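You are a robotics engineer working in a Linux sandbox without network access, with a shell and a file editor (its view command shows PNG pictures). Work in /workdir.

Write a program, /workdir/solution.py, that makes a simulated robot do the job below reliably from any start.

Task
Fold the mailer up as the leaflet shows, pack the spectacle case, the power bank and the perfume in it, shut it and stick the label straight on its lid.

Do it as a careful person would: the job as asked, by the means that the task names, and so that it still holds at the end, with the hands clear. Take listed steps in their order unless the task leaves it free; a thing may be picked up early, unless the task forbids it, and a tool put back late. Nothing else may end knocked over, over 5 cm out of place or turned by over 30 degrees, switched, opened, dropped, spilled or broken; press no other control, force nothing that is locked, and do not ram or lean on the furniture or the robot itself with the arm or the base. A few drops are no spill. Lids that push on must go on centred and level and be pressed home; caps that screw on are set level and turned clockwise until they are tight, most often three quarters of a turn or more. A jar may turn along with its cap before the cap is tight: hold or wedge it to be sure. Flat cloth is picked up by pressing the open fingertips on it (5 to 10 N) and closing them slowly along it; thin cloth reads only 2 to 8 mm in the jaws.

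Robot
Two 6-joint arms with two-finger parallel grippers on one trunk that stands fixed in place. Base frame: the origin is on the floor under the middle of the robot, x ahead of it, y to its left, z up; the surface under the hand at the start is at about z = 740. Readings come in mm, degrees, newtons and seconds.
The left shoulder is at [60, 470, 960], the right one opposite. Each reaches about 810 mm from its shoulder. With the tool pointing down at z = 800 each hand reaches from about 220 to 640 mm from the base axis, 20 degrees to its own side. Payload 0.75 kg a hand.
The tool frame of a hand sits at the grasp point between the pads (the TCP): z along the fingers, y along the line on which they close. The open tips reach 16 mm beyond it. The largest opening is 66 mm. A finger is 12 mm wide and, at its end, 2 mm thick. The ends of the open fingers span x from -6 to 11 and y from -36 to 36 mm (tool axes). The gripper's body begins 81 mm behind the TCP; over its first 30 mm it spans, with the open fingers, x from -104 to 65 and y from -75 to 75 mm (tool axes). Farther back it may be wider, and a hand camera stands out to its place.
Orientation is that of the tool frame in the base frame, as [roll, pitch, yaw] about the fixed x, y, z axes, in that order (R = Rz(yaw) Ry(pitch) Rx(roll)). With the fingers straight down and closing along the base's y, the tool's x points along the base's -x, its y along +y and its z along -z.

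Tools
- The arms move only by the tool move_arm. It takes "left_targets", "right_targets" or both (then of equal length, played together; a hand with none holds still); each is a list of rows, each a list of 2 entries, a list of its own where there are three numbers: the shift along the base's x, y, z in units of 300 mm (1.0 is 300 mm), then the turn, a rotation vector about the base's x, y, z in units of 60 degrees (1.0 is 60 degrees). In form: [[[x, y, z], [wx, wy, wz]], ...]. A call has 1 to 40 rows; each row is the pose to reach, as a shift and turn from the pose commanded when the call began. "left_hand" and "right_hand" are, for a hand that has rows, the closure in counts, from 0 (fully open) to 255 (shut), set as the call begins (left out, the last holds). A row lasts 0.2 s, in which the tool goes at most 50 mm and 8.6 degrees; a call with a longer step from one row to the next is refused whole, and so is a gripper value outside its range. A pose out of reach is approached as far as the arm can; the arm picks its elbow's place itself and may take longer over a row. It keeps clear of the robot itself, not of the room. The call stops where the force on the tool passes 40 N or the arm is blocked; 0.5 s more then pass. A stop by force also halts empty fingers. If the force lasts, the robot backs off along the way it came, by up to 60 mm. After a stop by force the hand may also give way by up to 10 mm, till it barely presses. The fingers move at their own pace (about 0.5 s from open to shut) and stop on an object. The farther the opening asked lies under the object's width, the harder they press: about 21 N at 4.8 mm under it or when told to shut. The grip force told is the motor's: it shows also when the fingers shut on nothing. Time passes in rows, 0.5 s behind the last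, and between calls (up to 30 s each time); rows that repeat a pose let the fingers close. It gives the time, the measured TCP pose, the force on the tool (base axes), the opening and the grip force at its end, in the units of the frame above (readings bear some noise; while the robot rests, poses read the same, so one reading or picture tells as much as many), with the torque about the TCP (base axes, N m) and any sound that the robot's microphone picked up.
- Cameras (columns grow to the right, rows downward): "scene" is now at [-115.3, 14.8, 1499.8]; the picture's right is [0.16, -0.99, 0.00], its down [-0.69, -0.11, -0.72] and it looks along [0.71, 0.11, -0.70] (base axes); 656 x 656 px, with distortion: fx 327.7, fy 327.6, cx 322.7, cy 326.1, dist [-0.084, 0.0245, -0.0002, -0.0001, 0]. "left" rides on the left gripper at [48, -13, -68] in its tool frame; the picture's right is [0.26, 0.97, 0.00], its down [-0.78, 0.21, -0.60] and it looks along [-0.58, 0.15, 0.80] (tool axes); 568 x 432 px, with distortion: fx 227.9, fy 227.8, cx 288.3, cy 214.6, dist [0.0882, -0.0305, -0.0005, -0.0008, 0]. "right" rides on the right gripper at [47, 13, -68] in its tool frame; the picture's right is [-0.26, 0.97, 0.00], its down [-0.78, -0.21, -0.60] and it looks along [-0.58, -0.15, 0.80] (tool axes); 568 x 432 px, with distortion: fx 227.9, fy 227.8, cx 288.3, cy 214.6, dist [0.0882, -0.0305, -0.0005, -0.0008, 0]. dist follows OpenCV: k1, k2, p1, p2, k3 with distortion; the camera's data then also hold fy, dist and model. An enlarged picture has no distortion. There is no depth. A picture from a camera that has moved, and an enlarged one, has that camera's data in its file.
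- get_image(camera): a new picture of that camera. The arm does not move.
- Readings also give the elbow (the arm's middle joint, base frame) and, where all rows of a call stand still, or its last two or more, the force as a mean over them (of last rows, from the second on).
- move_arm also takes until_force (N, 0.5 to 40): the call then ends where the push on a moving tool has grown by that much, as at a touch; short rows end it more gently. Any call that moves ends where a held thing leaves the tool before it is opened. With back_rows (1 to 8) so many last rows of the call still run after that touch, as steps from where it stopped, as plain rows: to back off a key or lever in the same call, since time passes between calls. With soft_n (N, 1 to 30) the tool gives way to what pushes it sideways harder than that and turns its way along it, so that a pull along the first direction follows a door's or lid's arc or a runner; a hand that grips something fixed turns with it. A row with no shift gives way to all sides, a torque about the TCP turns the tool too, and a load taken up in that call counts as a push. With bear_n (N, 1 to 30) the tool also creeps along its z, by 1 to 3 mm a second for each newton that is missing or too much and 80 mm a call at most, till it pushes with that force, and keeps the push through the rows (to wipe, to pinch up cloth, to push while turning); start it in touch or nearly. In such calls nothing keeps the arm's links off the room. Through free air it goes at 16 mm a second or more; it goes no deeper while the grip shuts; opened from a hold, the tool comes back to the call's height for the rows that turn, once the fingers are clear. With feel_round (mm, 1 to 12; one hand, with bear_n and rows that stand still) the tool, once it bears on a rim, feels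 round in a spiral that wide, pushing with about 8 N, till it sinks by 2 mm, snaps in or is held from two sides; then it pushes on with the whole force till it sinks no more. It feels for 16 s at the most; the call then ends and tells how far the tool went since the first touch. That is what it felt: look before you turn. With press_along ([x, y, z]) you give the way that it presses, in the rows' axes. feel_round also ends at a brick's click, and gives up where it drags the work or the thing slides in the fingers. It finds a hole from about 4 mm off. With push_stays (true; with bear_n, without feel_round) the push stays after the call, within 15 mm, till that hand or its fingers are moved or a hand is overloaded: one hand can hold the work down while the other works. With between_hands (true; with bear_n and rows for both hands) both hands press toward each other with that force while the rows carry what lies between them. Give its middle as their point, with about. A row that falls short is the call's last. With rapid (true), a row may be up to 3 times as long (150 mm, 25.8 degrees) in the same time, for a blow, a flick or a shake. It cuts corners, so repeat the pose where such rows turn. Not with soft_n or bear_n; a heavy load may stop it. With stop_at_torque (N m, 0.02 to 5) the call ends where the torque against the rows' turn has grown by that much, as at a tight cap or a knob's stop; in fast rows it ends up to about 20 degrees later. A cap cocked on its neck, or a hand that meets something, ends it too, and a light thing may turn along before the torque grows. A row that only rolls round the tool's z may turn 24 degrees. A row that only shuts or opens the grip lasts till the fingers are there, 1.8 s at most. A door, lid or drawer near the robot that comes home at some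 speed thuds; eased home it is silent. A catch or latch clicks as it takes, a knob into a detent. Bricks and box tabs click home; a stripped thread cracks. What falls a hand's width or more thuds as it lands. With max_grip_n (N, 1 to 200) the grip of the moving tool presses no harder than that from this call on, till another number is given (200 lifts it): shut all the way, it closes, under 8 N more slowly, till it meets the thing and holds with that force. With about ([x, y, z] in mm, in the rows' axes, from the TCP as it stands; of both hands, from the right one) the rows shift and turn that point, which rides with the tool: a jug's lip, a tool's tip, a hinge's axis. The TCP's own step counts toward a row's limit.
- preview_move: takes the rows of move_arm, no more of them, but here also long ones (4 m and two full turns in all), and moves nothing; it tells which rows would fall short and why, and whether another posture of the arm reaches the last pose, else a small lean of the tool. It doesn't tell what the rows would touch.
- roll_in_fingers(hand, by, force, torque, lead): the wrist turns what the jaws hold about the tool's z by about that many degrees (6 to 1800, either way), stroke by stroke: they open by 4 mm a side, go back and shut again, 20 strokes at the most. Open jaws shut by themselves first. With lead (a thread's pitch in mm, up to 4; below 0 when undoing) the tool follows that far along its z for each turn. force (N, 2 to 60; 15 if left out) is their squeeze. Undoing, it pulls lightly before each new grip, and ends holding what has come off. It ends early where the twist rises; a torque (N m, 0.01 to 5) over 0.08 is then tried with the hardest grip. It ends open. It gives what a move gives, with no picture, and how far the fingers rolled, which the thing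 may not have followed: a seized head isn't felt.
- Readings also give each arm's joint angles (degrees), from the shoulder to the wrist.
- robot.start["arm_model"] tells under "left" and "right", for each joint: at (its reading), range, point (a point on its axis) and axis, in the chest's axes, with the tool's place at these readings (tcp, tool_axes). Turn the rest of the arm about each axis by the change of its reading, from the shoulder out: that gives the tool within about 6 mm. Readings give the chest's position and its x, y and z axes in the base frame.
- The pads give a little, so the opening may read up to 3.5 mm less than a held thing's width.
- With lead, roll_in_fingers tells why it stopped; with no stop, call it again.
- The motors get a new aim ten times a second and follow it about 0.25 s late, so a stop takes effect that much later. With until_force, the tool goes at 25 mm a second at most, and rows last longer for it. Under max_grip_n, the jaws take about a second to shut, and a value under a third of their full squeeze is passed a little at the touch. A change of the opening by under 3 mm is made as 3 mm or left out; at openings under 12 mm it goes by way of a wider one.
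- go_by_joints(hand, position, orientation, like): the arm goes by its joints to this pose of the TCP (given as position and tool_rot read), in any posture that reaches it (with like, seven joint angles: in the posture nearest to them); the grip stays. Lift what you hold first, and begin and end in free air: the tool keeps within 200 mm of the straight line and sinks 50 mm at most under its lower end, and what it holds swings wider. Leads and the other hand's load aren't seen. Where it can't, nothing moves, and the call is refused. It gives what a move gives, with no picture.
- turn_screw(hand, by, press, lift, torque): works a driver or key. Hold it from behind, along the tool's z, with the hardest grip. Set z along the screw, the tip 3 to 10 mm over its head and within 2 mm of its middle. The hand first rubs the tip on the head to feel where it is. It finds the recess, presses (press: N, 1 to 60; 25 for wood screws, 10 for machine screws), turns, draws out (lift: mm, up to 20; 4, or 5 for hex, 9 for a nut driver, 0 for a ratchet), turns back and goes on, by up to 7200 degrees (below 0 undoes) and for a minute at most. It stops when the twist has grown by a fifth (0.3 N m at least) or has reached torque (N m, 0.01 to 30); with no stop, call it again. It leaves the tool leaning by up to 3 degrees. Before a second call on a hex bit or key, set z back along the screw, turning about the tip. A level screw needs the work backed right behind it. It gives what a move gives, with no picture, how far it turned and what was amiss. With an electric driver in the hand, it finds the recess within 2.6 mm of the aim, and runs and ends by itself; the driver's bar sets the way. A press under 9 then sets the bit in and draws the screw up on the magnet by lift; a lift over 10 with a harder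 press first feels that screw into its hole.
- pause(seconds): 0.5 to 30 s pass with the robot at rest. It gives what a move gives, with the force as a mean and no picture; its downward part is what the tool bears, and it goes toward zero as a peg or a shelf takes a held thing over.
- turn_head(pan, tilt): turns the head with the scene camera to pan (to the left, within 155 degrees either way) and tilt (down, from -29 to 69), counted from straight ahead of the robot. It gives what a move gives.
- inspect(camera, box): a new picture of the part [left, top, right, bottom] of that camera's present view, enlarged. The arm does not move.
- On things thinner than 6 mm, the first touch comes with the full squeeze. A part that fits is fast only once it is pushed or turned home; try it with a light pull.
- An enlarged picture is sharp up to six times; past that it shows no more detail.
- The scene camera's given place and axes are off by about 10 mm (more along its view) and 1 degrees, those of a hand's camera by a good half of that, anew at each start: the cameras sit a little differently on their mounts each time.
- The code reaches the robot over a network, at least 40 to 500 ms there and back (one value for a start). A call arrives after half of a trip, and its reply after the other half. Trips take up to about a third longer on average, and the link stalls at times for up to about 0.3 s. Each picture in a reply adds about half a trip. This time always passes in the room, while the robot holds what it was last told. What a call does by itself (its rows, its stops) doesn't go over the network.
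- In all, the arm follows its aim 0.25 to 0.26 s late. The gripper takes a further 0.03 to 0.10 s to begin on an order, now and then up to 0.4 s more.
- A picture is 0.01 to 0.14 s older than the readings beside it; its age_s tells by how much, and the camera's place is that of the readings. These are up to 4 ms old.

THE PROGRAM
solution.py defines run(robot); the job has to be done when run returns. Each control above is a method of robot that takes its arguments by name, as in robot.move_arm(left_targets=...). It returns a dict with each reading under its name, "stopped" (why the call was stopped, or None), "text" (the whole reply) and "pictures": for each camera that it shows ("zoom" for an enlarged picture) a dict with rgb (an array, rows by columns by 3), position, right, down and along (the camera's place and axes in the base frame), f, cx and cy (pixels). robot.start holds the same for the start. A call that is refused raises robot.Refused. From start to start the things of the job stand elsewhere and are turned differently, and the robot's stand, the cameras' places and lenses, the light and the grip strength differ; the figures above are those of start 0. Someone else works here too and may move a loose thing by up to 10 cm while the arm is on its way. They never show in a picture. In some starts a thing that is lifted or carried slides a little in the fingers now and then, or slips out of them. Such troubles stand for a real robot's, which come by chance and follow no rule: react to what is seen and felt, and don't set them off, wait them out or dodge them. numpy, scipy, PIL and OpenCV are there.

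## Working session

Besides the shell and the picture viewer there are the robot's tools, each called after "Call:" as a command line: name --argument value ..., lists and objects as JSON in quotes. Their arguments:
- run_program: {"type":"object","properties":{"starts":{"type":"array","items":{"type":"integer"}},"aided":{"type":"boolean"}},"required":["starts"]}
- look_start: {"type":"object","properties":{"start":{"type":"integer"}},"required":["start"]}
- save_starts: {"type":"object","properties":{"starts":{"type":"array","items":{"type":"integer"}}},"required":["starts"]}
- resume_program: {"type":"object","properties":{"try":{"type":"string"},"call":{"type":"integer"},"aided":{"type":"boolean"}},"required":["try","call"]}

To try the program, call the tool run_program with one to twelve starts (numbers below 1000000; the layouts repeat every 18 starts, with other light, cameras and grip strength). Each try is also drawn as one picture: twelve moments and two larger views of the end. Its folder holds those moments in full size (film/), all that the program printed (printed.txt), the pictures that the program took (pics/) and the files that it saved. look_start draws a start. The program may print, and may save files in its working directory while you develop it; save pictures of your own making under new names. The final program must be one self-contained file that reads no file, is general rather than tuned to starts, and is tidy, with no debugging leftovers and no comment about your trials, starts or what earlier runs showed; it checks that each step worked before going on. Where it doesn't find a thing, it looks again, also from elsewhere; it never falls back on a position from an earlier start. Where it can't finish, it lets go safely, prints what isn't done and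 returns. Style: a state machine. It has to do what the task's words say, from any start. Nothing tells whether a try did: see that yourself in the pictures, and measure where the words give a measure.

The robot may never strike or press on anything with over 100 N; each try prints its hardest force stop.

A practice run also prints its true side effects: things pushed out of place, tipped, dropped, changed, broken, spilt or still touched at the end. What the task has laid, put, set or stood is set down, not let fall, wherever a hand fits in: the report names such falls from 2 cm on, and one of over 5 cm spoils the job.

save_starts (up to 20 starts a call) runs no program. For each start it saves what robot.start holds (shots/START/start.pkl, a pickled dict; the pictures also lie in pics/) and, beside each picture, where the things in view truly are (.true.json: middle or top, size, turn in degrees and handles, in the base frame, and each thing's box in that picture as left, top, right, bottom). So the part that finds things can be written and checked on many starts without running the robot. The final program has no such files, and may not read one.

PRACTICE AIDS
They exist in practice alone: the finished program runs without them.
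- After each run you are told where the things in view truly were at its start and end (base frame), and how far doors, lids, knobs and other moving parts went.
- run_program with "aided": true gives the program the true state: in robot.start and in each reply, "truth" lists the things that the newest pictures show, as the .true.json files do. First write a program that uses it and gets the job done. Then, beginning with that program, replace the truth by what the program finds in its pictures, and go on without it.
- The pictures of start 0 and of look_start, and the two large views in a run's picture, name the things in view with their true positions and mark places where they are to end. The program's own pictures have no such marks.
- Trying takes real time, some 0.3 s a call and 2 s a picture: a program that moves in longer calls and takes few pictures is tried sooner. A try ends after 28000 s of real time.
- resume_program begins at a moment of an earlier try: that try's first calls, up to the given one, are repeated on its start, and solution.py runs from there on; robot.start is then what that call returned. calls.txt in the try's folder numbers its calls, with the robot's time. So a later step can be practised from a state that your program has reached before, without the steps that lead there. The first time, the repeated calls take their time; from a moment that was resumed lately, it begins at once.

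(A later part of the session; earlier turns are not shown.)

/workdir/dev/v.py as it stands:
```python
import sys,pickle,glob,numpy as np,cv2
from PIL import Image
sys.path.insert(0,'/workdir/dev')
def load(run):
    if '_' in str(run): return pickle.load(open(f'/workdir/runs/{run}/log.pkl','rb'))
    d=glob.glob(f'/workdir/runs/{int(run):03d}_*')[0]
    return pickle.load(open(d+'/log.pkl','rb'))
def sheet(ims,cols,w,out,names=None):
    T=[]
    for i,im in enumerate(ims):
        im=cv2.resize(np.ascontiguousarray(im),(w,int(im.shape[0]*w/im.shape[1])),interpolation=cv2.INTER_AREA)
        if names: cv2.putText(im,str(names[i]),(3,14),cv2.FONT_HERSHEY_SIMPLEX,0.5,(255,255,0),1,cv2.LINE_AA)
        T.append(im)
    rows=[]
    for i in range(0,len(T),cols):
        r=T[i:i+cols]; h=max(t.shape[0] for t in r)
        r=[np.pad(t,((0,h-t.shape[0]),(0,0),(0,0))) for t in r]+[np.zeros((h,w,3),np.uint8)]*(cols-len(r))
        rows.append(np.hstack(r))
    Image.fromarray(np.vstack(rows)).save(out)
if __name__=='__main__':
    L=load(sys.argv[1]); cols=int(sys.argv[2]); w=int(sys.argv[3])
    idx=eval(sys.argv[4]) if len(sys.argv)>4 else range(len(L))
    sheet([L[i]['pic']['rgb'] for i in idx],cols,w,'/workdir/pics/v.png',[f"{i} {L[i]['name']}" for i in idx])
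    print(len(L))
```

```bash
cd /workdir/dev && cat s.sh w.sh; ./s.sh 077 | cut -c1-220 | head -150
```

```text
#!/bin/bash
# s.sh RUN : troubles per start
for d in /workdir/runs/$1_*; do echo "# $(basename $d) $(tail -1 $d/out.txt)"; grep -n "TROUBLE\|Traceback\|Error\|STOP" $d/out.txt | grep -v "left the tool" | cut -c1-${2:-150}; done
#!/bin/bash
# w.sh RUN START from to
sed -n "$3,$4p" /workdir/runs/$1_start$2/out.txt | grep -v "## checkpoint" | cut -c1-${5:-230}
# 077_start1 real 294 robot 253.7 calls 117
5:TROUBLE calibrate: a hand fell short of its way
12:TROUBLE calibrate: a hand fell short of its way
# 077_start10 real 115 robot 97.1 calls 63
5:TROUBLE calibrate: a hand fell short of its way
12:TROUBLE calibrate: a hand fell short of its way
# 077_start11 real 1235 robot 651.1 calls 427
144:TROUBLE pack the perfume: the perfume is not where it was
150:TROUBLE pack the perfume: the perfume is not where it was
# 077_start4 real 309 robot 267.1 calls 117
5:TROUBLE calibrate: a hand fell short of its way
12:TROUBLE calibrate: a hand fell short of its way
# 077_start6 real 2116 robot 1150.4 calls 661
258:TROUBLE press the label on: the label does not lie straight on the lid
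265:TROUBLE press the label on: the label does not lie straight on the lid
# 077_start9 real 105 robot 83.3 calls 59
5:TROUBLE calibrate: a hand fell short of its way
12:TROUBLE calibrate: a hand fell short of its way
```

```bash
cd /workdir/dev && cat job0.py hand.py goods.py
```

```text
# ---------------------------------------------------------------- the job

# Where each hand looks at the blank from: fingertip x, y, z by the blank's axes; heading, lean and roll of the left hand.
STATIONS = ((70, 90, 170, -60, 10, -90), (40, 120, 130, -90, 40, -90), (-40, 40, 110, -40, 45, -50),
            (130, 60, 120, -130, 40, -130), (20, 20, 100, -90, 25, -150), (-30, 180, 110, -60, 20, -40),
            (150, 10, 110, -70, 35, -80), (0, 200, 100, -100, 45, -110), (-60, 0, 120, -20, 30, -110),
            (60, 100, 80, -80, 5, -30))


class Setup:
    """Finds the blank and learns from it where the hands and the cameras truly are."""

    def __init__(self, robot):
        self.robot, self.rig = robot, Rig(robot)
        self.arms = self.rig.arms
        self.box, self.angles = None, dict.fromkeys(WHOLE, 0.0)
        self.covers = {}        # the corners, in the mailer's axes, of what lies in it or on it

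    def park(self, *hands):
        self.rig.move({hand: self.rig.by_joints(hand, (vec(270, 440 * SIDE[hand], 1040), DOWN)) for hand in hands})

    def views(self, hand, middle, half):
        """Pictures of the table on a hand's side: first the scene camera's, then that hand's from several places."""
        self.park(hand)
        yield self.rig.look("scene", middle, half)
        for x, y in ((270, 440), (250, 270), (360, 400)):
            self.rig.go(hand, *self.rig.by_joints(hand, (vec(x, y * SIDE[hand], 1010), DOWN)))
            yield self.rig.look(hand)

    def survey(self):
        for hand in HANDS:
            self.rig.jump(hand, self.arms[hand].pose())
        self.park(*HANDS)
        for pan, tilt in ((5, 56), (25, 50), (-20, 50)):
            self.rig.take(self.robot.turn_head(pan=pan, tilt=tilt))
            self.box, score = find_blank(self.rig.look("scene"))
            if score > 0.5:
                return
        raise Trouble("the flat mailer is not in sight")

    def stations(self, hand):
        """The poses from which a hand looks at the blank, each drawn toward its shoulder as far as its reach asks."""
        s, home = SIDE[hand], unit((shoulder(hand) - self.box.origin) * [1, 1, 0])
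        for x, y, z, heading, lean, roll in STATIONS:
            poses = [pose_at(self.box.at(x, s * y, z) + home * by, leaning(s * heading, lean, s * roll)) for by in (0, 30, 60, 90, 120)]
            yield from [pose for pose in poses if self.arms[hand].room(*pose) >= 8][:1]

    def calibrate(self):
        rig, rough, sightings = self.rig, self.box, []
        for hand in HANDS:
            arm, own = self.arms[hand], []
            for pose in self.stations(hand):
                rig.go(hand, *rig.by_joints(hand, pose))
                arm.learn_sag()
                view = rig.look(hand)
                if own:
                    sighting = Sighting(view, self.box, (30, 20, 12, 6, 3, 2) if len(own) < 3 else (12, 6, 3, 2))
                else:
                    sighting = Sighting(view, find_blank(view)[0] or self.box, (45, 30, 20, 12, 6, 3, 2))
                if sighting.count < 40:
                    continue
                own.append(sighting)
                self.box, misses = adjust_arms(self.arms, sightings + own, self.box, rough)
                arm.aim = arm.pose(arm.aim_q)
            if len(own) < 5:
                raise Trouble(f"the {hand} hand's camera does not see the mailer well")
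            sightings += own
            self.park(hand)
        say('cal', misses)
        self.box, misses = adjust_arms(self.arms, [s for s, miss in zip(sightings, misses) if miss < 5], self.box, rough)
        say('cal', misses)
        for arm in self.arms.values():
            arm.aim = arm.pose(arm.aim_q)
        view = rig.look("scene", self.box.at(90, 0, 0), 290)
        seen = find_blank(view)[0]
        require(seen and seen.near(rough, 15, 5), "the mailer has moved")
        pose = self.box.camera_seeing(seen, view.pose)
        view.pose = pose
        by = fit_outline(view, lambda v: view.project(self.box.at(FLAT_EDGES), moved(pose, v)), vec(30, 30, 30, 2, 2, 2),
                         (20, 10, 5, 2))[0]
        pose = moved(pose, by)
        rig.scene_error = np.r_[pose[0] - view.told[0], rotvec(pose[1] @ view.told[1].T)]
        rig.scene.pose = moved(rig.scene.told, rig.scene_error)
        if np.linalg.norm(rig.scene_error[:3]) > 45 or np.linalg.norm(rig.scene_error[3:]) > 4 or np.median(misses) > 2:
            raise Trouble("the cameras do not agree on where the mailer is")

    def see(self, *creases):
        """Measures where the mailer is and how the named creases stand. Gives what the picture shows."""
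        shape = Shape(self.box, self.angles)
        for margin in (50, 150):
            points = shape.points()
            low, high = points.min(0), points.max(0)
            view = self.rig.look("scene", (low + high) / 2, max(180, (high - low).max() / 2) + margin)
            seen = Evidence(view, [self.box.at(corners) for corners in self.covers.values()])
            shape = seen.measure(shape, creases)
            self.seen(shape, creases, seen.misfit(shape))
            if seen.misfit(shape) < 0.1:
                self.box, self.angles = shape.place, shape.angles
                return seen
        raise Trouble("the mailer does not look as it should")

    def expect(self, limits, *creases):
        """Checks by sight that creases stand within limits, and measures others along with them."""
        self.angles.update({name: np.mean(limit) for name, limit in limits.items()})
        self.see(*creases, *limits)
        for name, (low, high) in limits.items():
            if not low <= self.angles[name] <= high:
                raise Trouble(f"the {name} crease stands at {self.angles[name]:.0f} degrees")


# ---------------------------------------------------------------- a hand at the mailer

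FINGER = vec(0, 34, 16)     # the tip of the open gripper's working finger


class Hand:
    """A hand at work on the mailer. It is told everything in the mailer's axes, as if it were the left hand."""

    def __init__(self, job, name):
        self.job, self.name, self.rig, self.arm = job, name, job.rig, job.rig.arms[name]
        self.mirror = MIRROR[name]

    def pose(self, point, R, offset=TIP):
        m, box = self.mirror, self.job.box
        return pose_at(box.at(m * point), box.R @ (m[:, None] * R * m), m * offset)

    def where(self, offset=TIP):
        return self.mirror * self.job.box.local(self.arm.point(self.mirror * offset))

    def miss(self):
        return self.mirror * (self.rig.miss(self.name) @ self.job.box.R)

    def go(self, *stops, offset=TIP, push=(0, 0, 0), braced=0.0, grip=None, **options):
        """Leads a point of the tool through stops, each a place and the tool's axes. With braced, the other hand
        pushes back with that share of the level push."""
        paths = {self.name: [self.pose(*stop, offset) for stop in stops]}
        pushes = {self.name: self.job.box.way(self.mirror * np.atleast_2d(push))}
        if braced:
            other = self.rig.arms[OTHER[self.name]]
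            paths[other.hand] = [other.aim]
            pushes[other.hand] = pushes[self.name] * vec(-braced, -braced, 0) + UP * other.push[2]
        self.rig.move(paths, pivot=self.mirror * offset, push=pushes, grip=None if grip is None else {self.name: grip},
                      **options)

    def travel(self, *stops, offset=TIP, **options):
        """Goes by the joints to the first stop and straight on through the others."""
        poses = [self.pose(*stop, offset) for stop in stops]
        self.rig.go(self.name, *self.rig.by_joints(self.name, poses[0]), *poses[1:], **options)

    def settle(self, offset=TIP):
        self.rig.settle(self.name, self.mirror * offset)

    def rise(self, height, **options):
        self.arm.trim = np.zeros(3)
        self.rig.shift(self.name, UP * max(0.0, TABLE + height - self.arm.aim[0][2]), **options)

    def hold(self, x, y, R, z=CARD + 1, force=12.0, grip=SHUT):
        """Presses the fingertips on the card."""
        self.travel(((x, y, z + 80), R), ((x, y, z + 7), R), grip=grip)
        self.go(((x, y, z), R), step=4)
        self.go(((x, y, z), R), push=(0, 0, -force))

    def let_go(self, height=90.0):
        self.rig.shift(self.name, UP * 6, step=6)
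        self.rise(height)


# ---------------------------------------------------------------- finding the goods

PLATFORM = vec(182, 836)        # how far ahead and how high the platform under the arms reaches
CORNERS = np.array(list(product((-0.5, 0.5), (-0.5, 0.5), (0, 1))))


def filled(view, *outlines):
    """The mask of the pixels that convex bodies cover."""
    mask = np.zeros(view.light.shape, np.uint8)
    for points in outlines:
        cv2.fillConvexPoly(mask, cv2.convexHull(np.round(view.project(points)).astype(np.int32)), 1)
    return mask > 0


def open_view(view):
    """The mask of the pixels that neither the platform nor the camera's own fingers can hide."""
    rows, columns = np.indices(view.light.shape)[:, ::4, ::4]
    pixels = np.stack([columns, rows], -1)
    rays = view.on_level(pixels, view.pose[0][2] - 1) - view.pose[0]
    free = view.pose[0][0] + rays[:, 0] * max(0.0, view.pose[0][2] - PLATFORM[1]) > PLATFORM[0] + 12
    if view.hand:
        local = rays @ view.pose[1] @ view.mount[1].T
        x, y = (view.mount[0] + local * ((TIP[2] - view.mount[0][2]) / np.maximum(local[:, 2:], 1e-3)))[:, :2].T
        free &= (x > 12) | (np.abs(y) < view.gap / 2 - 4)
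    return cv2.resize(free.reshape(rows.shape).astype(np.uint8), view.light.shape[::-1], interpolation=cv2.INTER_NEAREST) > 0


def balanced(view):
    """The picture's colours as shares of the table's."""
    pale = view.smooth[::4, ::4].reshape(-1, 3)
    light = pale.min(1)
    low, high = np.percentile(light, (80, 95))
    return view.smooth / np.median(pale[(light >= low) & (light <= high)], 0)


def coloured(view, colour, glare=False):
    """The mask of the pixels that are red, green or black; with glare, also of those that a highlight has paled."""
    r, g, b = np.moveaxis(balanced(view), -1, 0)
    plain = {"red": (r > 1.45 * g + 0.02) & (b > 0.72 * g), "green": (g > 1.35 * r + 0.02) & (g > 1.08 * b),
             "black": (np.maximum(r, g) < 0.42) & (r < 1.12 * b + 0.02) & (g < 1.3 * r + 0.02)}
    paled = {"red": (r > g + 0.1) & (b > g - 0.05), "green": (g > r + 0.05) & (g > b + 0.01),
             "black": (np.maximum(r, g) < 0.62) & (r < b + 0.02) & (g < r + 0.04)}
    mask = plain[colour] | (paled[colour] & glare)
    mask = cv2.morphologyEx(mask.astype(np.uint8), cv2.MORPH_OPEN, np.ones((2, 2), np.uint8))
    return cv2.morphologyEx(mask, cv2.MORPH_CLOSE, np.ones((7, 7), np.uint8)) > 0


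def blobs_of(view, colour, free):
    """The convex masks of the larger patches of a colour, without and with what glare has paled."""
    plain = coloured(view, colour) & free
    for mask in (plain, coloured(view, colour, glare=True) & free):
        count, labels, stats, _ = cv2.connectedComponentsWithStats(mask.astype(np.uint8))
        for index in sorted(range(1, count), key=lambda k: -stats[k, cv2.CC_STAT_AREA])[:8]:
            patch, blob = labels == index, np.zeros(mask.shape, np.uint8)
            if plain[patch].mean() > 0.1:
                yield cv2.fillConvexPoly(blob, cv2.convexHull(cv2.findNonZero(patch.astype(np.uint8))), 1) > 0


def find_block(view, colour, size, likely):
    """The block of this colour and size that stands where likely holds: how well it agrees (up to 1) and its rough place."""
    free, best = open_view(view), (0.0, None)
    for blob in blobs_of(view, colour, free):
        x, y, _ = view.on_level(np.argwhere(blob).mean(0)[::-1], TABLE + size[2] / 2)[0]
        for angle in range(0, 180, 6) if likely(x, y) else ():
            place = Place(x, y, angle)
            shape = filled(view, place.at(CORNERS * size)) & free
            score = (shape & blob).sum() / (shape | blob).sum()
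            if score > best[0]:
                best = score, place
    return best


def block_edges(view, place, size, rounded=0.7):
    """The edges of a block that bound it in a picture."""
    eye, half = place.local(view.pose[0]) - UP * size[2] / 2, size / 2
    edges = []
    for along, (a, b) in product(range(3), product((-1, 1), repeat=2)):
        way, first, second = np.eye(3)[along], a * np.eye(3)[along - 1], b * np.eye(3)[along - 2]
        if (eye @ first > half @ np.abs(first)) != (eye @ second > half @ np.abs(second)):
            edges += [((first + second) * (half - rounded) + way * t + UP * half[2], way, first + second)
                      for t in np.arange(9 - half[along], half[along] - 8, 3)]
    return as_edges(*zip(*edges))


def fit_block(view, place, size, reaches):
    """The exact place of a dark or strongly coloured block on the pale table."""
    depth, free = -np.sqrt(np.minimum(balanced(view).min(-1), 1.0)).astype(np.float32), open_view(view)
    depth = cv2.morphologyEx(depth, cv2.MORPH_CLOSE, np.ones((7, 7), np.uint8))

    def seek(_, u, n, reach):
        found, height = steps_across(depth, u, n, reach, free)
        return found, height > 0.05

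    edges = block_edges(view, place, size)
    seen = read(free.astype(np.float32), view.project(place.at(edges[0]))) > 0.5
    return fit_place(view, place, edges[:, seen], reaches, seek)[0] if seen.sum() > 10 else place
```

```bash
cd /workdir/dev && for s in 1 9; do ./w.sh 077 $s 1 14 200; grep -n "out of reach" -r ../runs/077_start$s/*.txt | head -3 | cut -c1-400; done; ls ../runs/077_start9; cat dbg.py dev_st.py main.py; cat t39.py
```

```text
## 0 find the mailer 0.0 
## 1 calibrate 8.2 
   TEXT 50 right hand out of reach, approached as far as the arm can: row 13 (row 13: the arm would meet the robot's body; short by 2.0 mm and 5.0 degrees)
TROUBLE calibrate: a hand fell short of its way
   trouble 19 l [-314.6  284.6  285.1] F [ 1.2  0.7 -0.7] g 65.9  [346.  21. -35.] t 0
## 2 find the mailer 128.2 
## 3 calibrate 134.4 
   TEXT 109 right hand out of reach, approached as far as the arm can: row 13 (row 13: the arm would meet the robot's body; short by 2.0 mm and 5.0 degrees)
TROUBLE calibrate: a hand fell short of its way
   trouble 39 l [-317.5  284.3  283.2] F [0.6 0.1 0.1] g 65.9  [346.  21. -35.] t 0
END calibrate 
../runs/077_start1/out.txt:4:   TEXT 50 right hand out of reach, approached as far as the arm can: row 13 (row 13: the arm would meet the robot's body; short by 2.0 mm and 5.0 degrees)
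../runs/077_start1/out.txt:11:   TEXT 109 right hand out of reach, approached as far as the arm can: row 13 (row 13: the arm would meet the robot's body; short by 2.0 mm and 5.0 degrees)
## 0 find the mailer 0.0 
## 1 calibrate 7.5 
   TEXT 21 left hand out of reach, approached as far as the arm can: row 13 (row 13: the arm would meet the robot's body; short by 1.0 mm and 3.0 degrees)
TROUBLE calibrate: a hand fell short of its way
   trouble 8 l [-27.  205.5  73.4] F [-0.1  0.7  1.4] g 65.9  [306.  65.  21.] t 0
## 2 find the mailer 42.8 
## 3 calibrate 48.7 
   TEXT 51 left hand out of reach, approached as far as the arm can: row 13 (row 13: the arm would meet the robot's body; short by 2.0 mm and 8.0 degrees)
TROUBLE calibrate: a hand fell short of its way
   trouble 17 l [-27.2 205.   74.8] F [1.  1.2 2.6] g 65.9  [306.  65.  21.] t 0
END calibrate 
../runs/077_start9/out.txt:4:   TEXT 21 left hand out of reach, approached as far as the arm can: row 13 (row 13: the arm would meet the robot's body; short by 1.0 mm and 3.0 degrees)
../runs/077_start9/out.txt:11:   TEXT 51 left hand out of reach, approached as far as the arm can: row 13 (row 13: the arm would meet the robot's body; short by 2.0 mm and 8.0 degrees)
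calls.txt
ck_1.txt
ck_2.txt
ck_3.txt
film
film.png
log.pkl
out.txt
pics
printed.txt
solution.py


# ---- development only
import pickle, base64, zlib, time
np.set_printoptions(precision=1,suppress=True,linewidth=200)
_out=open('out.txt','w'); LOG=[]; TRUTH={}; CALLS=[0]; NOW=[0]; JOB=[None]; RESUME=None
def say(*a): print(*[round(float(x),1) if isinstance(x,(float,np.floating)) else x for x in a],file=_out,flush=True)
def note(r):
    NOW[0]=r.get('t',NOW[0])
    for x in (r.get('truth') or []): TRUTH[x['name']]=dict(x,t=NOW[0])
class Spy:
    def __init__(s,robot): s._r=robot; s.start=robot.start; s.Refused=robot.Refused
    def __getattr__(s,name):
        f=getattr(s._r,name)
        def g(**k):
            CALLS[0]+=1
            r=f(**k); note(r)
            if r.get('stopped') and 'as much as was asked' not in r['stopped']: say('   STOP',CALLS[0],r['stopped'][:160])
            if name=='move_arm':
                for line in r['text'].split('\n'):
                    if any(w in line for w in ('sound','click','short','thud','left the tool','itself')): say('   TEXT',CALLS[0],line[:200])
            return r
        return g
_look=Rig.look
def _logged(rig,camera,at=None,half=None,name=None):
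    v=_look(rig,camera,at,half); j=JOB[0]
    LOG.append(dict(name=name or getattr(j,'state',''),cam=camera,call=CALLS[0],pic=dict(rgb=v.rgb,f=v.focal[0],fy=v.focal[1],cx=v.centre[0],cy=v.centre[1],dist=v.dist,position=v.pose[0],right=v.pose[1][:,0],down=v.pose[1][:,1],along=v.pose[1][:,2]),
       told=v.told,mount=getattr(v,'mount',None),truth=dict(TRUTH),now=NOW[0],q={h:a.q for h,a in rig.arms.items()},pose={h:a.pose() for h,a in rig.arms.items()},gap={h:a.gap for h,a in rig.arms.items()},errors={h:a.errors.copy() for h,a in rig.arms.items()},
       box=None if j is None or j.box is None else (*j.box.origin[:2],j.box.angle)))
    return v
Rig.look=_logged
def snap(name,X=0,Y=0,Z=40,half=190):
    j=JOB[0]; return j.rig.look('scene',j.box.at(X,Y,Z),half,name=str(name))
def save(): pickle.dump(LOG,open('log.pkl','wb'))
def angles(only=None):
    ab=lambda n:''.join(w[0] for w in n.split()[1:])+('' if n!='mailer lid' else 'id')
    return ' '.join(f"{ab(n)}={t['now']:.0f}{'' if t['t']==NOW[0] else '?'}" for n,t in sorted(TRUTH.items()) if 'now' in t and (ab(n) in only.split() if only else abs(t['now'])>0.6))
def true_mailer():
    m=TRUTH['mailer']; return vec(m['centre'][0],m['centre'][1],m['yaw']+90)
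def plain(x):
    if isinstance(x,View): return ('View',dict(x.__dict__,rgb=np.zeros(x.rgb.shape,np.uint8),light=None,brown=None,smooth=None))
    if type(x).__module__==Place.__module__ and hasattr(x,'__dict__'): return (type(x).__name__,{k:plain(v) for k,v in x.__dict__.items() if k not in('robot','reply')})
    if isinstance(x,dict): return {k:plain(v) for k,v in x.items()}
    if isinstance(x,list): return [plain(v) for v in x]
    return x
def unplain(x):
    if isinstance(x,tuple) and len(x)==2 and isinstance(x[0],str) and isinstance(x[1],dict):
        o=object.__new__(globals()[x[0]]); o.__dict__.update({k:unplain(v) for k,v in x[1].items()}); return o
    if isinstance(x,dict): return {k:unplain(v) for k,v in x.items()}
    if isinstance(x,list): return [unplain(v) for v in x]
    return x
def checkpoint(name):
    j=JOB[0]; j.rig.take(j.robot.pause(seconds=0.5))
    d=plain({k:v for k,v in j.__dict__.items() if k not in('robot','arms','left','right','hands')})
    open(f'ck_{name}.txt','w').write(f"{CALLS[0]} "+base64.b64encode(zlib.compress(pickle.dumps((d,TRUTH)))).decode()); say('## checkpoint',name,CALLS[0],NOW[0])
def restore(j):
    if not RESUME: return False
    n,b=RESUME.split(); CALLS[0]=int(n); d,T=pickle.loads(zlib.decompress(base64.b64decode(b))); TRUTH.update(T); d=unplain(d)
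    rig=d.pop('rig')
    for h in HANDS: j.arms[h].__dict__.update(rig.arms[h].__dict__)
    j.rig.__dict__.update({k:v for k,v in rig.__dict__.items() if k!='arms'}); j.__dict__.update(d)
    return True
def guarded(f):
    def run(robot):
        note(robot.start); t=time.time()
        try: f(Spy(robot))
        except Trouble as e: say('TROUBLE',e)
        except Exception:
            import traceback; say(traceback.format_exc()); print('EXC',traceback.format_exc()[-300:])
        save(); say('real',round(time.time()-t),'robot',NOW[0],'calls',CALLS[0])
    return run
def st(tag,h,off=TIP,names=None,at=(20,0,50,230)):
    j=JOB[0]; snap(tag,*at); say(tag,h.name[0],h.where(off),'F',h.mirror*(j.box.R.T@h.arm.force),'g',h.arm.gap,angles(names),true_mailer(),'t',TRUTH['mailer']['tilt'])
def cam(tag,h,off=TIP,box=(150,60,450,290),names=None):
    j=JOB[0]; r=j.robot.inspect(camera=h.name,box=list(box)); LOG.append(dict(name=str(tag),pic=r['pictures']['zoom']))
def true_place():
    T=TRUTH; m=T['mailer']; c=np.array(m['centre'][:2]); a=m['yaw']+90; d=[]
    for n,(X,Y) in {'mailer left outer wall':(0,98),'mailer right outer wall':(0,-98),'mailer front wall':(-59,0),'mailer back wall':(59,0)}.items():
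        if n in T and T[n]['t']==m['t']: p=np.array(T[n]['pivot'][:2])-c; d.append(wrap(np.degrees(np.arctan2(p[1],p[0])-np.arctan2(Y,X))-a))
    return vec(*c,a+np.clip(np.mean(d),-.5,.5) if d else a)
def truth_box(j):
    snap('truth',20,0,40,260); t=true_place()
    if not hasattr(j,'bias'): j.bias=vec(*j.box.origin[:2],j.box.angle)-t
    j.box=Place(*(t+j.bias)); say('box',t+j.bias,angles())
def now(name,default=0): return TRUTH['mailer '+name]['now']
SKIP=set()
def _mark(j,tag,h,off=TIP,**k):
    if tag not in SKIP or k: st(tag,h,off)
    for n,t in TRUTH.items():
        ab=''.join(w[0] for w in n.split()[1:])+('' if n!='mailer lid' else 'id')
        if ab in k and t['t']==NOW[0] and abs(t['now']-k[ab])>28: raise Trouble(f'{n} is {t["now"]}')
Folder.mark=_mark
TN={'front':'front wall','back':'back wall','lid':'lid','tuck':'tuck flap'}
for _s in HANDS: TN.update({f'{_s} front ear':f'{_s} front ear',f'{_s} back ear':f'{_s} back ear',f'{_s} outer':f'{_s} outer wall',f'{_s} top':f'{_s} wall top',f'{_s} inner':f'{_s} inner wall',f'{_s} wing':f'{_s} lid wing'})
def tru(n): t=TRUTH.get('mailer '+TN[n]); return '-' if not t else f"{t['now']:.0f}{'' if t['t']==NOW[0] else '?'}"
def _seen(j,sh,names,mis):
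    LOG[-1].update(name='see '+j.state[-12:],shape=(vec(*sh.place.origin[:2],sh.place.angle),dict(sh.angles)),names=names)
    p=vec(*sh.place.origin[:2],sh.place.angle)
    say('   see',len(LOG)-1,p,p-true_place() if 'mailer' in TRUTH else '',f'{mis:.3f}',' '.join(f"{n}={sh.angles[n]:.0f}/{tru(n)}" for n in names),'tilt',TRUTH['mailer']['tilt'] if 'mailer' in TRUTH else '')
def _enter(j,state):
    j.state=state; n=j.entered=getattr(j,'entered',-1)+1
    if state==STOP_AT: raise SystemExit
    if j.box is not None and not j.__dict__.pop('fresh',0): checkpoint(str(n))
    say('##',n,state,NOW[0],angles()); save()
def _mark2(j,tag,h,off=TIP,**k):
    if 'mailer' not in TRUTH or j.box is None: return
    if 'label' in j.state:
        a=h.arm; j.rig.look('scene',a.point()*[1,1,0]+vec(0,40*(a.point()[1]>-150),820),100,name=tag); t=TRUTH['label']; say('  ',tag,'tip',a.point(),'F',a.force,'g',a.gap,'lab',vec(*t['centre']),t['yaw'],t['tilt'])
    elif tag in SKIP: say('  ',tag,h.name[0],h.where(off),'F',h.mirror*(j.box.R.T@h.arm.force),'g',h.arm.gap)
    else: snap(tag,20,0,50,230); say('  ',tag,len(LOG)-1,h.name[0],h.where(off),'F',h.mirror*(j.box.R.T@h.arm.force),'g',h.arm.gap,angles(),true_mailer(),'t',TRUTH['mailer']['tilt'])
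Job.seen=_seen; Job.enter=_enter; Job.mark=_mark2
@guarded
def run(robot):
    j=JOB[0]=Job(robot); state='find the mailer'
    if restore(j): state=globals().get('FROM') or j.state; j.fresh=1; j.entered-=1
    try: j.run(state)
    except SystemExit: pass
    say('END',j.state,angles())
exec(open('lib.py').read()); import json
class J(Setup):
    def __init__(s): s.arms={h:Arm(h) for h in HANDS}
for n in range(18):
    T={t['name']:t for t in json.load(open(glob.glob(f'../shots/{n}/pics/*scene.true.json')[0]))} if 0 else None
    d=pickle.load(open(f'../shots/{n}/start.pkl','rb'))
    f=sorted(glob.glob(f'../shots/{n}/**/*scene*.true.json',recursive=True))[0]; T=json.load(open(f)); T=T if isinstance(T,list) else T['things']
    m=[t for t in T if t['name']=='mailer'][0]; j=J(); j.box=Place(*m['centre'][:2],m['yaw']+90)
    P={h:list(j.stations(h)) for h in HANDS}
    print(n,j.box.origin[:2],round(j.box.angle),{h:(len(P[h]),round(min(map(off_platform,P[h])))) for h in HANDS})
```

```bash
cd /workdir/dev && grep -n "off_platform" *.py | head; sed -n '/^def off_platform/,/^$/p' pack.py fold.py label.py; python3 t39.py; cat pack.py; ./w.sh 077 11 128 152 260 | sed 's/[a-z]*=[-0-9]*?\? //g'
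```

```text
e31.py:16:        say(R.arm.readings_for(*at(0*UP)),off_platform(at(-20*way)))
e32.py:17:    say(R.arm.readings_for(*at(0*UP)),off_platform(at(-20*way)))
label.py:99:            if room > 5 and min(map(off_platform, poses)) > 5 and (low[0] + HAND_CORNERS @ R.T)[:, 1].min() > RAILING:
pack.py:25:def off_platform(pose):
pack.py:62:            if room > 4 and off_platform(take) > 3:
t21.py:13:            out.append(f"room {a.room(*take):.0f}/{a.room(*put):.0f} plat {off_platform(take):.0f} lean {np.degrees(np.arcsin(take[1][2,1])):.0f} dq6 {a.readings_for(*put)[5]-a.readings_for(*take)[5]:.0f}")
t23.py:8:        q=a.readings_for(*P,q); Q.append(q); plat.append(off_platform(P))
t25.py:12:        print(y,(l,t),p,sd,q,'pyr %.2f'%pyramid,'plat %.0f'%off_platform(pose),'card %.0f'%dist(W,pose,0,('tip','finger'))[0])
t26.py:27:            P=cloud(pose,14); pl=off_platform(pose); fd=boxdist(P,lab,(-9,-60,-75),(109,60,0)); bx=boxdist(P,j.box,(-61,-100,0),(61,100,66))
t26.py:32:                if room(arm,*put)>6 and off_platform(put)>4: puts+='u' if turn==0 else 'd'; puts+='-' if room.q[4]<0 else ''
def off_platform(pose):
    """By how much a hand at this pose clears the robot's platform."""
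    return (pose[0] + HAND_CORNERS @ pose[1].T - [PLATFORM[0], 0, PLATFORM[1]])[:, ::2].max(1).min()

0 [344. 144.] 5 {'left': (10, 25), 'right': (9, 30)}
1 [346.  21.] -35 {'left': (9, 27), 'right': (10, 18)}
2 [344.  54.] -32 {'left': (10, 22), 'right': (10, 21)}
3 [309.  -7.] -6 {'left': (10, 17), 'right': (10, 17)}
4 [301.  92.] -33 {'left': (10, 14), 'right': (10, 0)}
5 [298.   5.] 22 {'left': (10, 14), 'right': (10, 18)}
6 [369. 126.] 19 {'left': (10, 25), 'right': (8, 53)}
7 [281.  89.] -12 {'left': (9, 27), 'right': (10, 14)}
8 [331.  29.] 5 {'left': (10, 25), 'right': (10, 25)}
9 [306.  65.] 21 {'left': (9, 18), 'right': (10, 25)}
10 [291.  51.] 27 {'left': (9, 0), 'right': (10, 17)}
11 [349.  44.] -14 {'left': (9, 27), 'right': (10, 25)}
12 [276.  -5.] -21 {'left': (10, 14), 'right': (10, 0)}
13 [326. -34.] 18 {'left': (10, 17), 'right': (9, 27)}
14 [314.  44.] 0 {'left': (9, 27), 'right': (10, 17)}
15 [329. -27.] -24 {'left': (10, 27), 'right': (10, 18)}
16 [349.  13.] 24 {'left': (10, 25), 'right': (10, 27)}
17 [318. -25.] -18 {'left': (10, 25), 'right': (10, 17)}


# ---------------------------------------------------------------- packing

# Each of the goods: its colour and size; the middle of its underside in the mailer and its axes there; and the ways to
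# hold it (which way round the hand is, and its pitch along the thing), which all keep the hand off the lid.
Good = namedtuple("Good", "name colour size slot axes holds")
GOODS = (Good("power bank", "black", vec(85, 50, 20), vec(3, 28, CARD), np.eye(3), ((-1, 21), (-1, 15))),
         Good("perfume", "green", vec(75, 34, 26), vec(2, -36, CARD), np.eye(3), ((-1, 21), (-1, 15))),
         Good("spectacle case", "red", vec(135, 48, 26), vec(-8, 4, CARD + 26), Ry(-8) @ Rx(-3) @ Rz(-90), ((1, 8), (-1, 8))))

RIM = 64.4      # the height of the mailer's walls
# The hand as boxes in the tool's axes: lower and upper fingers, rail, motor, camera and wrist.
HAND_PARTS = np.array([((-18, -48, -50), (18, 48, -17)), ((-31, -61, -70), (31, 61, -50)), ((-35, -78, -105), (35, 78, -70)),
                       ((-104, -25, -135), (-35, 25, -85)), ((35, -25, -85), (65, 25, -60)), ((-38, -38, -215), (38, 38, -105))], float)
HAND_CORNERS = np.array([corner for part in HAND_PARTS for corner in product(*part.T)])


def off_points(pose, points):
    """By how much a hand at this pose clears some points."""
    local = (points - pose[0]) @ pose[1]
    return np.maximum(HAND_PARTS[:, None, 0] - local, local - HAND_PARTS[:, None, 1]).max(2).min()


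def off_platform(pose):
    """By how much a hand at this pose clears the robot's platform."""
    return (pose[0] + HAND_CORNERS @ pose[1].T - [PLATFORM[0], 0, PLATFORM[1]])[:, ::2].max(1).min()


class Packer(Folder):
    """Puts the goods into the mailer with the left hand."""

    def __init__(self, robot):
        super().__init__(robot)
        self.taken = {}     # for a hand that carries a thing, the pose at which it took it

    def seek_good(self, good):
        """The place of one of the goods on the table."""
        def on_table(x, y):
            return 150 < x < 750 and -100 < y < 750 and (np.abs(self.box.local(vec(x, y, TABLE))[:2]) > (75, 105)).any()

        for view in self.views("left", vec(390, 410, TABLE), 300):
            score, place = find_block(view, good.colour, good.size, on_table)
            say('   seek', good.name, view.hand, round(score, 2), place and place.origin, place and place.angle)
            if score > 0.5:
                return fit_block(view, place, good.size, (8, 5, 3))
        raise Trouble(f"the {good.name} is not in sight")

    def off_mailer(self, poses):
        """By how much a hand clears the mailer at these poses."""
        points = Shape(self.box, self.angles).points()
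        return min(off_points(pose, points) for pose in poses)

    def plan_grasp(self, good, place):
        """The poses at which the hand takes a thing and sets it down."""
        arm, best = self.arms["left"], (0.0, None)
        for half_turn, (side, pitch), lean in product((0, 180), good.holds, (0, 9, -9, 18, -18, 27, -27)):
            held, depth = Ry(-pitch) @ axes(-UP, vec(0, side, 0)), UP * (good.size[2] - 14)
            take = pose_at(place.origin + depth, Rz(place.angle + half_turn) @ Rx(lean) @ held)
            put = pose_at(self.box.at(good.slot + good.axes @ depth), self.box.R @ good.axes @ held)
            room = min(arm.room(p + UP * up, R) for p, R in (take, put) for up in (0, 90))
            if room > 4 and off_platform(take) > 3:
                free = self.off_mailer([(take[0] + UP * up, take[1]) for up in (0, 45, 90, 130)])
                score = (100 + min(room, 20) + pitch - 2 * abs(lean) + 3 * min(free - 20, 0)
                         - np.linalg.norm(rotvec(take[1] @ arm.aim[1].T)) / 30)
                best = max(best, (score, (take, put)), key=lambda pair: pair[0])
        require(best[1], f"no grasp reaches the {good.name}")
        return best[1]

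    def close_in(self, good):
        """Comes down over a thing, following it by the hand's camera. Gives its place."""
        rig, place, distance = self.rig, self.seek_good(good), 130
        for _ in range(6):
            p, R = self.plan_grasp(good, place)[0]
            rig.go("left", *self.way_round((p + UP * distance, R)), grip=OPEN)
            view, before = rig.look("left"), place
            score, rough = find_block(view, good.colour, good.size, lambda x, y: np.linalg.norm(vec(x, y, TABLE) - before.origin) < 140)
            require(score > 0.45, f"the {good.name} is not where it was")
            place = fit_block(view, before if rough.near(before, 12, 10, 180) else rough, good.size, (16, 8, 5, 4))
            say('   fit', distance, round(score, 2), rough.origin - place.origin, place.origin - before.origin, wrap(place.angle - before.angle, 180))
            if distance == 40 and place.near(before, 8, 6, 180):
                return place
            distance = 40 if place.near(before, 25, 15, 180) else 130
        raise Trouble(f"the {good.name} does not lie still")

    def way_round(self, pose):
        """Poses on the left hand's way to a pose that keep it off the mailer's lid."""
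        rig, arm = self.rig, self.arms["left"]
        start, low, ways = arm.aim, min(arm.aim[0][2], pose[0][2]), []
        for vias in ([], [(vec(310, 310, low + 20), pose[1])], [(start[0] + vec(0, 70, 20), start[1]), (vec(310, 380, low + 20), pose[1])]):
            way = [start]
            with suppress(Trouble):
                for stop in (*vias, pose):
                    way += [raised(step, low) for step in rig.by_joints("left", stop, way[-1])]
                ways.append((min(self.off_mailer(way), 20), way[1:]))
        require(ways, "the left hand does not reach")
        return max(ways, key=lambda pair: pair[0])[1]

    def take_good(self, good):
        """Takes a thing off the table. Gives the pose at which to set it down."""
        rig, arm = self.rig, self.arms["left"]
        (p, R), put = self.plan_grasp(good, self.close_in(good))
        rig.go("left", *self.way_round((p + UP * 40, R)), (p + UP * 24, R))
        rig.settle("left")
        for height in (10, 5, 0):
            rig.go("left", (p + UP * height, R), step=5)
            say('   down', rig.miss("left"), arm.force)
            require(rig.miss("left")[2] > -2.5 or arm.force[2] < 12, f"a finger came down on the {good.name}")
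        rig.grip("left", SHUT, rest=6, max_grip_n=9)
        self.mark('gripped', self.left)
        require(np.abs(arm.gap - good.size[1:]).min() < 5, f"the {good.name} is not between the fingers")
        self.taken["left"] = p, R
        rig.go("left", (p + UP * 90, R), step=15, carrying=True)
        require(np.abs(arm.gap - good.size[1:]).min() < 5, f"the {good.name} has slipped out of the fingers")
        return put

    def set_down(self, hand, pose):
        """Lowers what a hand carries from just above its place, and lets go of it."""
        rig, (p, R) = self.rig, pose
        rig.go(hand, (p + UP * 8, R), step=12, carrying=True)
        rig.settle(hand)
        rig.go(hand, (p - UP * 2, R), step=4, push=-2 * UP)
        self.mark('set', self.left)
        rig.go(hand, pose, grip=self.arms[hand].gap + 9, rest=2, max_grip_n=200)
        del self.taken[hand]

    def put_good(self, good, put):
        rig, (p, R) = self.rig, put
        rim = p + UP * (70 - good.slot[2]) + self.box.way(-0.5 * good.slot[2], 0, 0)
        beside = rim + self.box.way(-50, 170, 18)
        rig.go("left", *self.way_round((beside, R)), (rim + self.box.way(-20, 15, 15), R), (rim + UP * 6, R),
               step=25, carrying=True)
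        rig.settle("left")
        self.mark('over', self.left)
        self.set_down("left", put)
        rig.go("left", (rim, R), (rim + self.box.way(-25, 10, 20), R), (beside, R), step=25)

    def put_back(self, hand):
        """Sets what a hand still carries down where it took it."""
        pose = self.taken[hand]
        self.rig.go(hand, *self.rig.over(hand, pose, TABLE + 150), step=25)
        self.set_down(hand, pose)
        self.rig.shift(hand, UP * 100)

    def check_packed(self, good):
        corners = good.slot + (CORNERS * (good.size + [16, 16, 0])) @ good.axes.T
        self.covers[good.name] = corners
        view = self.see("lid").view
        opening = filled(view, self.box.at(CORNERS * [115, 179, 0] + UP * RIM))
        share = (coloured(view, good.colour) & opening).sum() / (filled(view, self.box.at(corners)) & opening).sum()
        say('   packed', round(share, 2))
        require(share > 0.15, f"the {good.name} is not in the mailer")
## 16 pack the power bank 580.1 rwt=80
   seek power bank None 0.9 [321.4 465.8 740. ] 108
   fit 130 0.9 [-0.9  2.   0. ] [-3.1  8.2  0. ] -2.6
   fit 40 0.7 [-0.3 -9.3  0. ] [-0.1 -0.7  0. ] 0.0
   down [-2.   0.9 -0.8] [ 0.3 -1.2  2.4]
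   down [-1.7  1.1 -1.4] [ 0.3 -0.1  2.1]
   down [ 0.5  0.4 -0.5] [-1.5  0.2  1.7]
   gripped l [-56.  455.8   6. ] F [-1.6  0.5  1.5] g 49.6
   over 62 l [ 1.8 28.7 79.9] F [ 2.3 -3.2 -1.2] g 49.6 [384.  18.   1.] t 0
   set 63 l [ 4.5 26.3 11.1] F [-2.2  2.9  9.1] g 49.6 [384.  18.   1.] t 0
   see 64 [386.   20.9   1. ] [2.  2.9 0.4] 0.000 lid=7/7? tilt 0
   packed 0.6
## 17 pack the perfume 626.7 rwt=80?
   seek perfume None 0.9 [503.8 338.7 740. ] 138
TROUBLE pack the perfume: the perfume is not where it was
   trouble 67 l [123. 315. 144.] F [-6.2  2.7 -0.2] g 65.6 [384.  18.   1.] t 0
   see 68 [386.1  20.9   1. ] [2.1 2.9 0.5] 0.000 lid=7/7? tilt 0
## 18 pack the perfume 639.1 rwt=80
   seek perfume None 0.9 [504.1 338.5 740. ] 138
TROUBLE pack the perfume: the perfume is not where it was
   trouble 71 l [123.6 316.3 142.6] F [-5.6  2.5 -0.7] g 65.6 [384.  18.   1.] t 0
END pack the perfume rwt=80
```

```bash
cd /workdir/dev && cat lib.py t38.py; python3 v.py 077_start11 2 600 "65 66 69 70"; ./w.sh 077 6 236 270 200 | sed 's/[a-z]*=[-0-9]*?\? //g'
```

```text
exec(''.join(open('/workdir/dev/'+f).read() for f in 'core.py see.py model.py goods.py shape.py hand.py job0.py fold.py pack.py shut.py label.py job.py'.split()))
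import pickle,glob,sys,time
from v import load,sheet
np.set_printoptions(precision=1,suppress=True,linewidth=200)
def say(*a): print(*a)
def view_of(l):
    v=View(l['pic'])
    if l.get('mount') is not None: v.hand,v.mount,v.gap=l['cam'],l['mount'],l['gap'][l['cam']]
    return v
def draw(v,*sets,im=None):
    im=v.rgb.copy() if im is None else im
    for P,c in zip(sets,((255,0,0),(0,255,0),(0,128,255),(255,255,0))):
        for u in np.asarray(P).reshape(-1,2):
            if np.isfinite(u).all() and np.abs(u).max()<5000: cv2.circle(im,(int(u[0]*16),int(u[1]*16)),12,c,-1,cv2.LINE_AA,4)
    return im
exec(open('lib.py').read())
for d in sorted(glob.glob('../runs/07[126]_start*')):
    L=load(d[8:]); seen=set()
    for i,l in enumerate(L):
        if not (l['name'].startswith(('find the other','pack')) and (l['cam']=='left' or l['cam']=='scene' and i<24)): continue
        v=view_of(l)
        for g in GOODS:
            if l['name'].startswith('pack') and g.name not in l['name']: continue
            t=l['truth'].get(g.name)
            if not t or t['t']!=l['now'] and l['cam']=='scene': continue
            key=(g.name,l['cam'],l['name'][:4],round(v.pose[0][2]/20),round(v.pose[0][1]/30))
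            if key in seen or l['cam']=='scene' and abs(v.project(vec(390,410,740))[0]-328)>150: continue
            seen.add(key)
            c=vec(*t['centre'])
            lk=(lambda x,y:np.hypot(x-c[0],y-c[1])<140) if l['name'].startswith('pack') else (lambda x,y:150<x<750 and -100<y<750)
            t0=time.time(); sc,p=find_block(v,g.colour,g.size,lk)
            if p is None: print(d[8:],i,g.name,'none'); continue
            f=fit_block(v,p,g.size,(16,8,5,4) if l['cam']=='left' else (8,5,3))
            e=f.origin[:2]-c[:2]; ea=wrap(f.angle-t['yaw'],90)
            if sc<0.75 or np.abs(e).max()>12 or abs(ea)>4 or '076_start1'==d[8:]: print(d[8:],i,l['cam'],g.name,round(sc,2),e,round(ea,1),round(time.time()-t0,1))
   peeled tip [ 559.1 -315.1  931.2] F [ 2.3  0.1 -2.3] g 0.0 lab [ 564. -280.  910.] -57.0 27
## 24 lay the label 953.0 tf=88?
   hang [ 1.1  1.1 -0.   6.7 -0.2 -0.2] 0.8
   hover tip [353.8 -14.8 870. ] F [-0.6 -1.2 -2.9] g 0.0 lab [379.  11. 845.] -89.0 40
   lay1 tip [352.4 -12.4 863.6] F [ 0.4 -1.   0.7] g 0.0 lab [377.  14. 838.] -89.0 40
   lay0.7 tip [352.8 -22.2 851.7] F [0.8 1.1 1.5] g 0.0 lab [378.   7. 832.] -91.0 34
   lay0.4 tip [352.7 -28.  838.3] F [0.5 0.5 2.4] g 0.0 lab [378.   5. 825.] -91.0 24
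   lay0.2 tip [353.1 -29.9 828.7] F [0.7 1.2 1.8] g 0.0 lab [378.   4. 820.] -90.0 18
   lay0.04 tip [352.5 -31.7 820.7] F [-1.5 -0.6  2.2] g 0.0 lab [378.   3. 816.] -90.0 11
   held tip [376.4  37.  804.1] F [ 1.6 -0.7  8.1] g 0.0 lab [378.   3. 816.] -90.0 13
   held tip [376.7   8.6 805.4] F [-0.1 -0.4  9.7] g 0.0 lab [377.   3. 815.] -90.0 11
   open tip [353.9 -29.  821.9] F [-0.6 -2.5  0.3] g 14.0 lab [376.   2. 815.] -90.0 2
   out tip [352.6 -34.7 821.8] F [ 1.2  2.3 -2.3] g 14.0 lab [376.   1. 813.] -90.0 2
   out tip [352.4 -41.8 822.6] F [ 1.8  2.7 -3.1] g 14.0 lab [376.   1. 811.] -90.0 2
   out tip [351.4 -67.1 822.8] F [ 1.   2.7 -4. ] g 14.0 lab [377.  -1. 805.] -90.0 2
   laid tip [377.6   6.4 825.3] F [ 0.2 -0.8 -2.1] g 0.0 lab [377.   0. 804.] -90.0 2
## 25 press the label on 1018.2 tf=88
   pressed tip [401.2 -37.  878.4] F [-0.5 -0.5 -2.6] g 0.0 lab [376.   0. 804.] -90.0 2
   see 119 [375.   18.9  -1.6] [-4.   2.9 -0.1] 0.004  tilt 0
   label at [ -2.9 -15.6  65.8] 1.9 0.5
TROUBLE press the label on: the label does not lie straight on the lid
   trouble tip [ 271.   439.4 1025.5] F [ 3.5 -0.4  0.8] g 0.0 lab [376.   0. 804.] -90.0 2
## 26 press the label on 1082.9 tf=88?
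   pressed tip [398.5 -36.  878.6] F [-0.3 -1.1 -1.6] g 0.0 lab [376.   1. 804.] -90.0 2
   see 122 [374.5  19.5  -1.6] [-3.5  2.5  0.2] 0.004  tilt 0
   label at [ -2.9 -15.5  65.8] 1.8 0.5
TROUBLE press the label on: the label does not lie straight on the lid
   trouble tip [ 270.8  439.3 1025.1] F [ 3.6 -0.8  0.9] g 0.0 lab [376.   1. 804.] -90.0 2
END press the label on tf=88?
real 2116 robot 1150.4 calls 661Traceback (most recent call last):
  File "/workdir/dev/v.py", line 22, in <module>
    idx=eval(sys.argv[4]) if len(sys.argv)>4 else range(len(L))
        ~~~~^^^^^^^^^^^^^
  File "<string>", line 1
    65 66 69 70
       ^^
SyntaxError: invalid syntax
```

View /workdir/dev/pics/v.png

```text
The path /workdir/dev/pics/v.png does not exist. Please provide a valid path.
```

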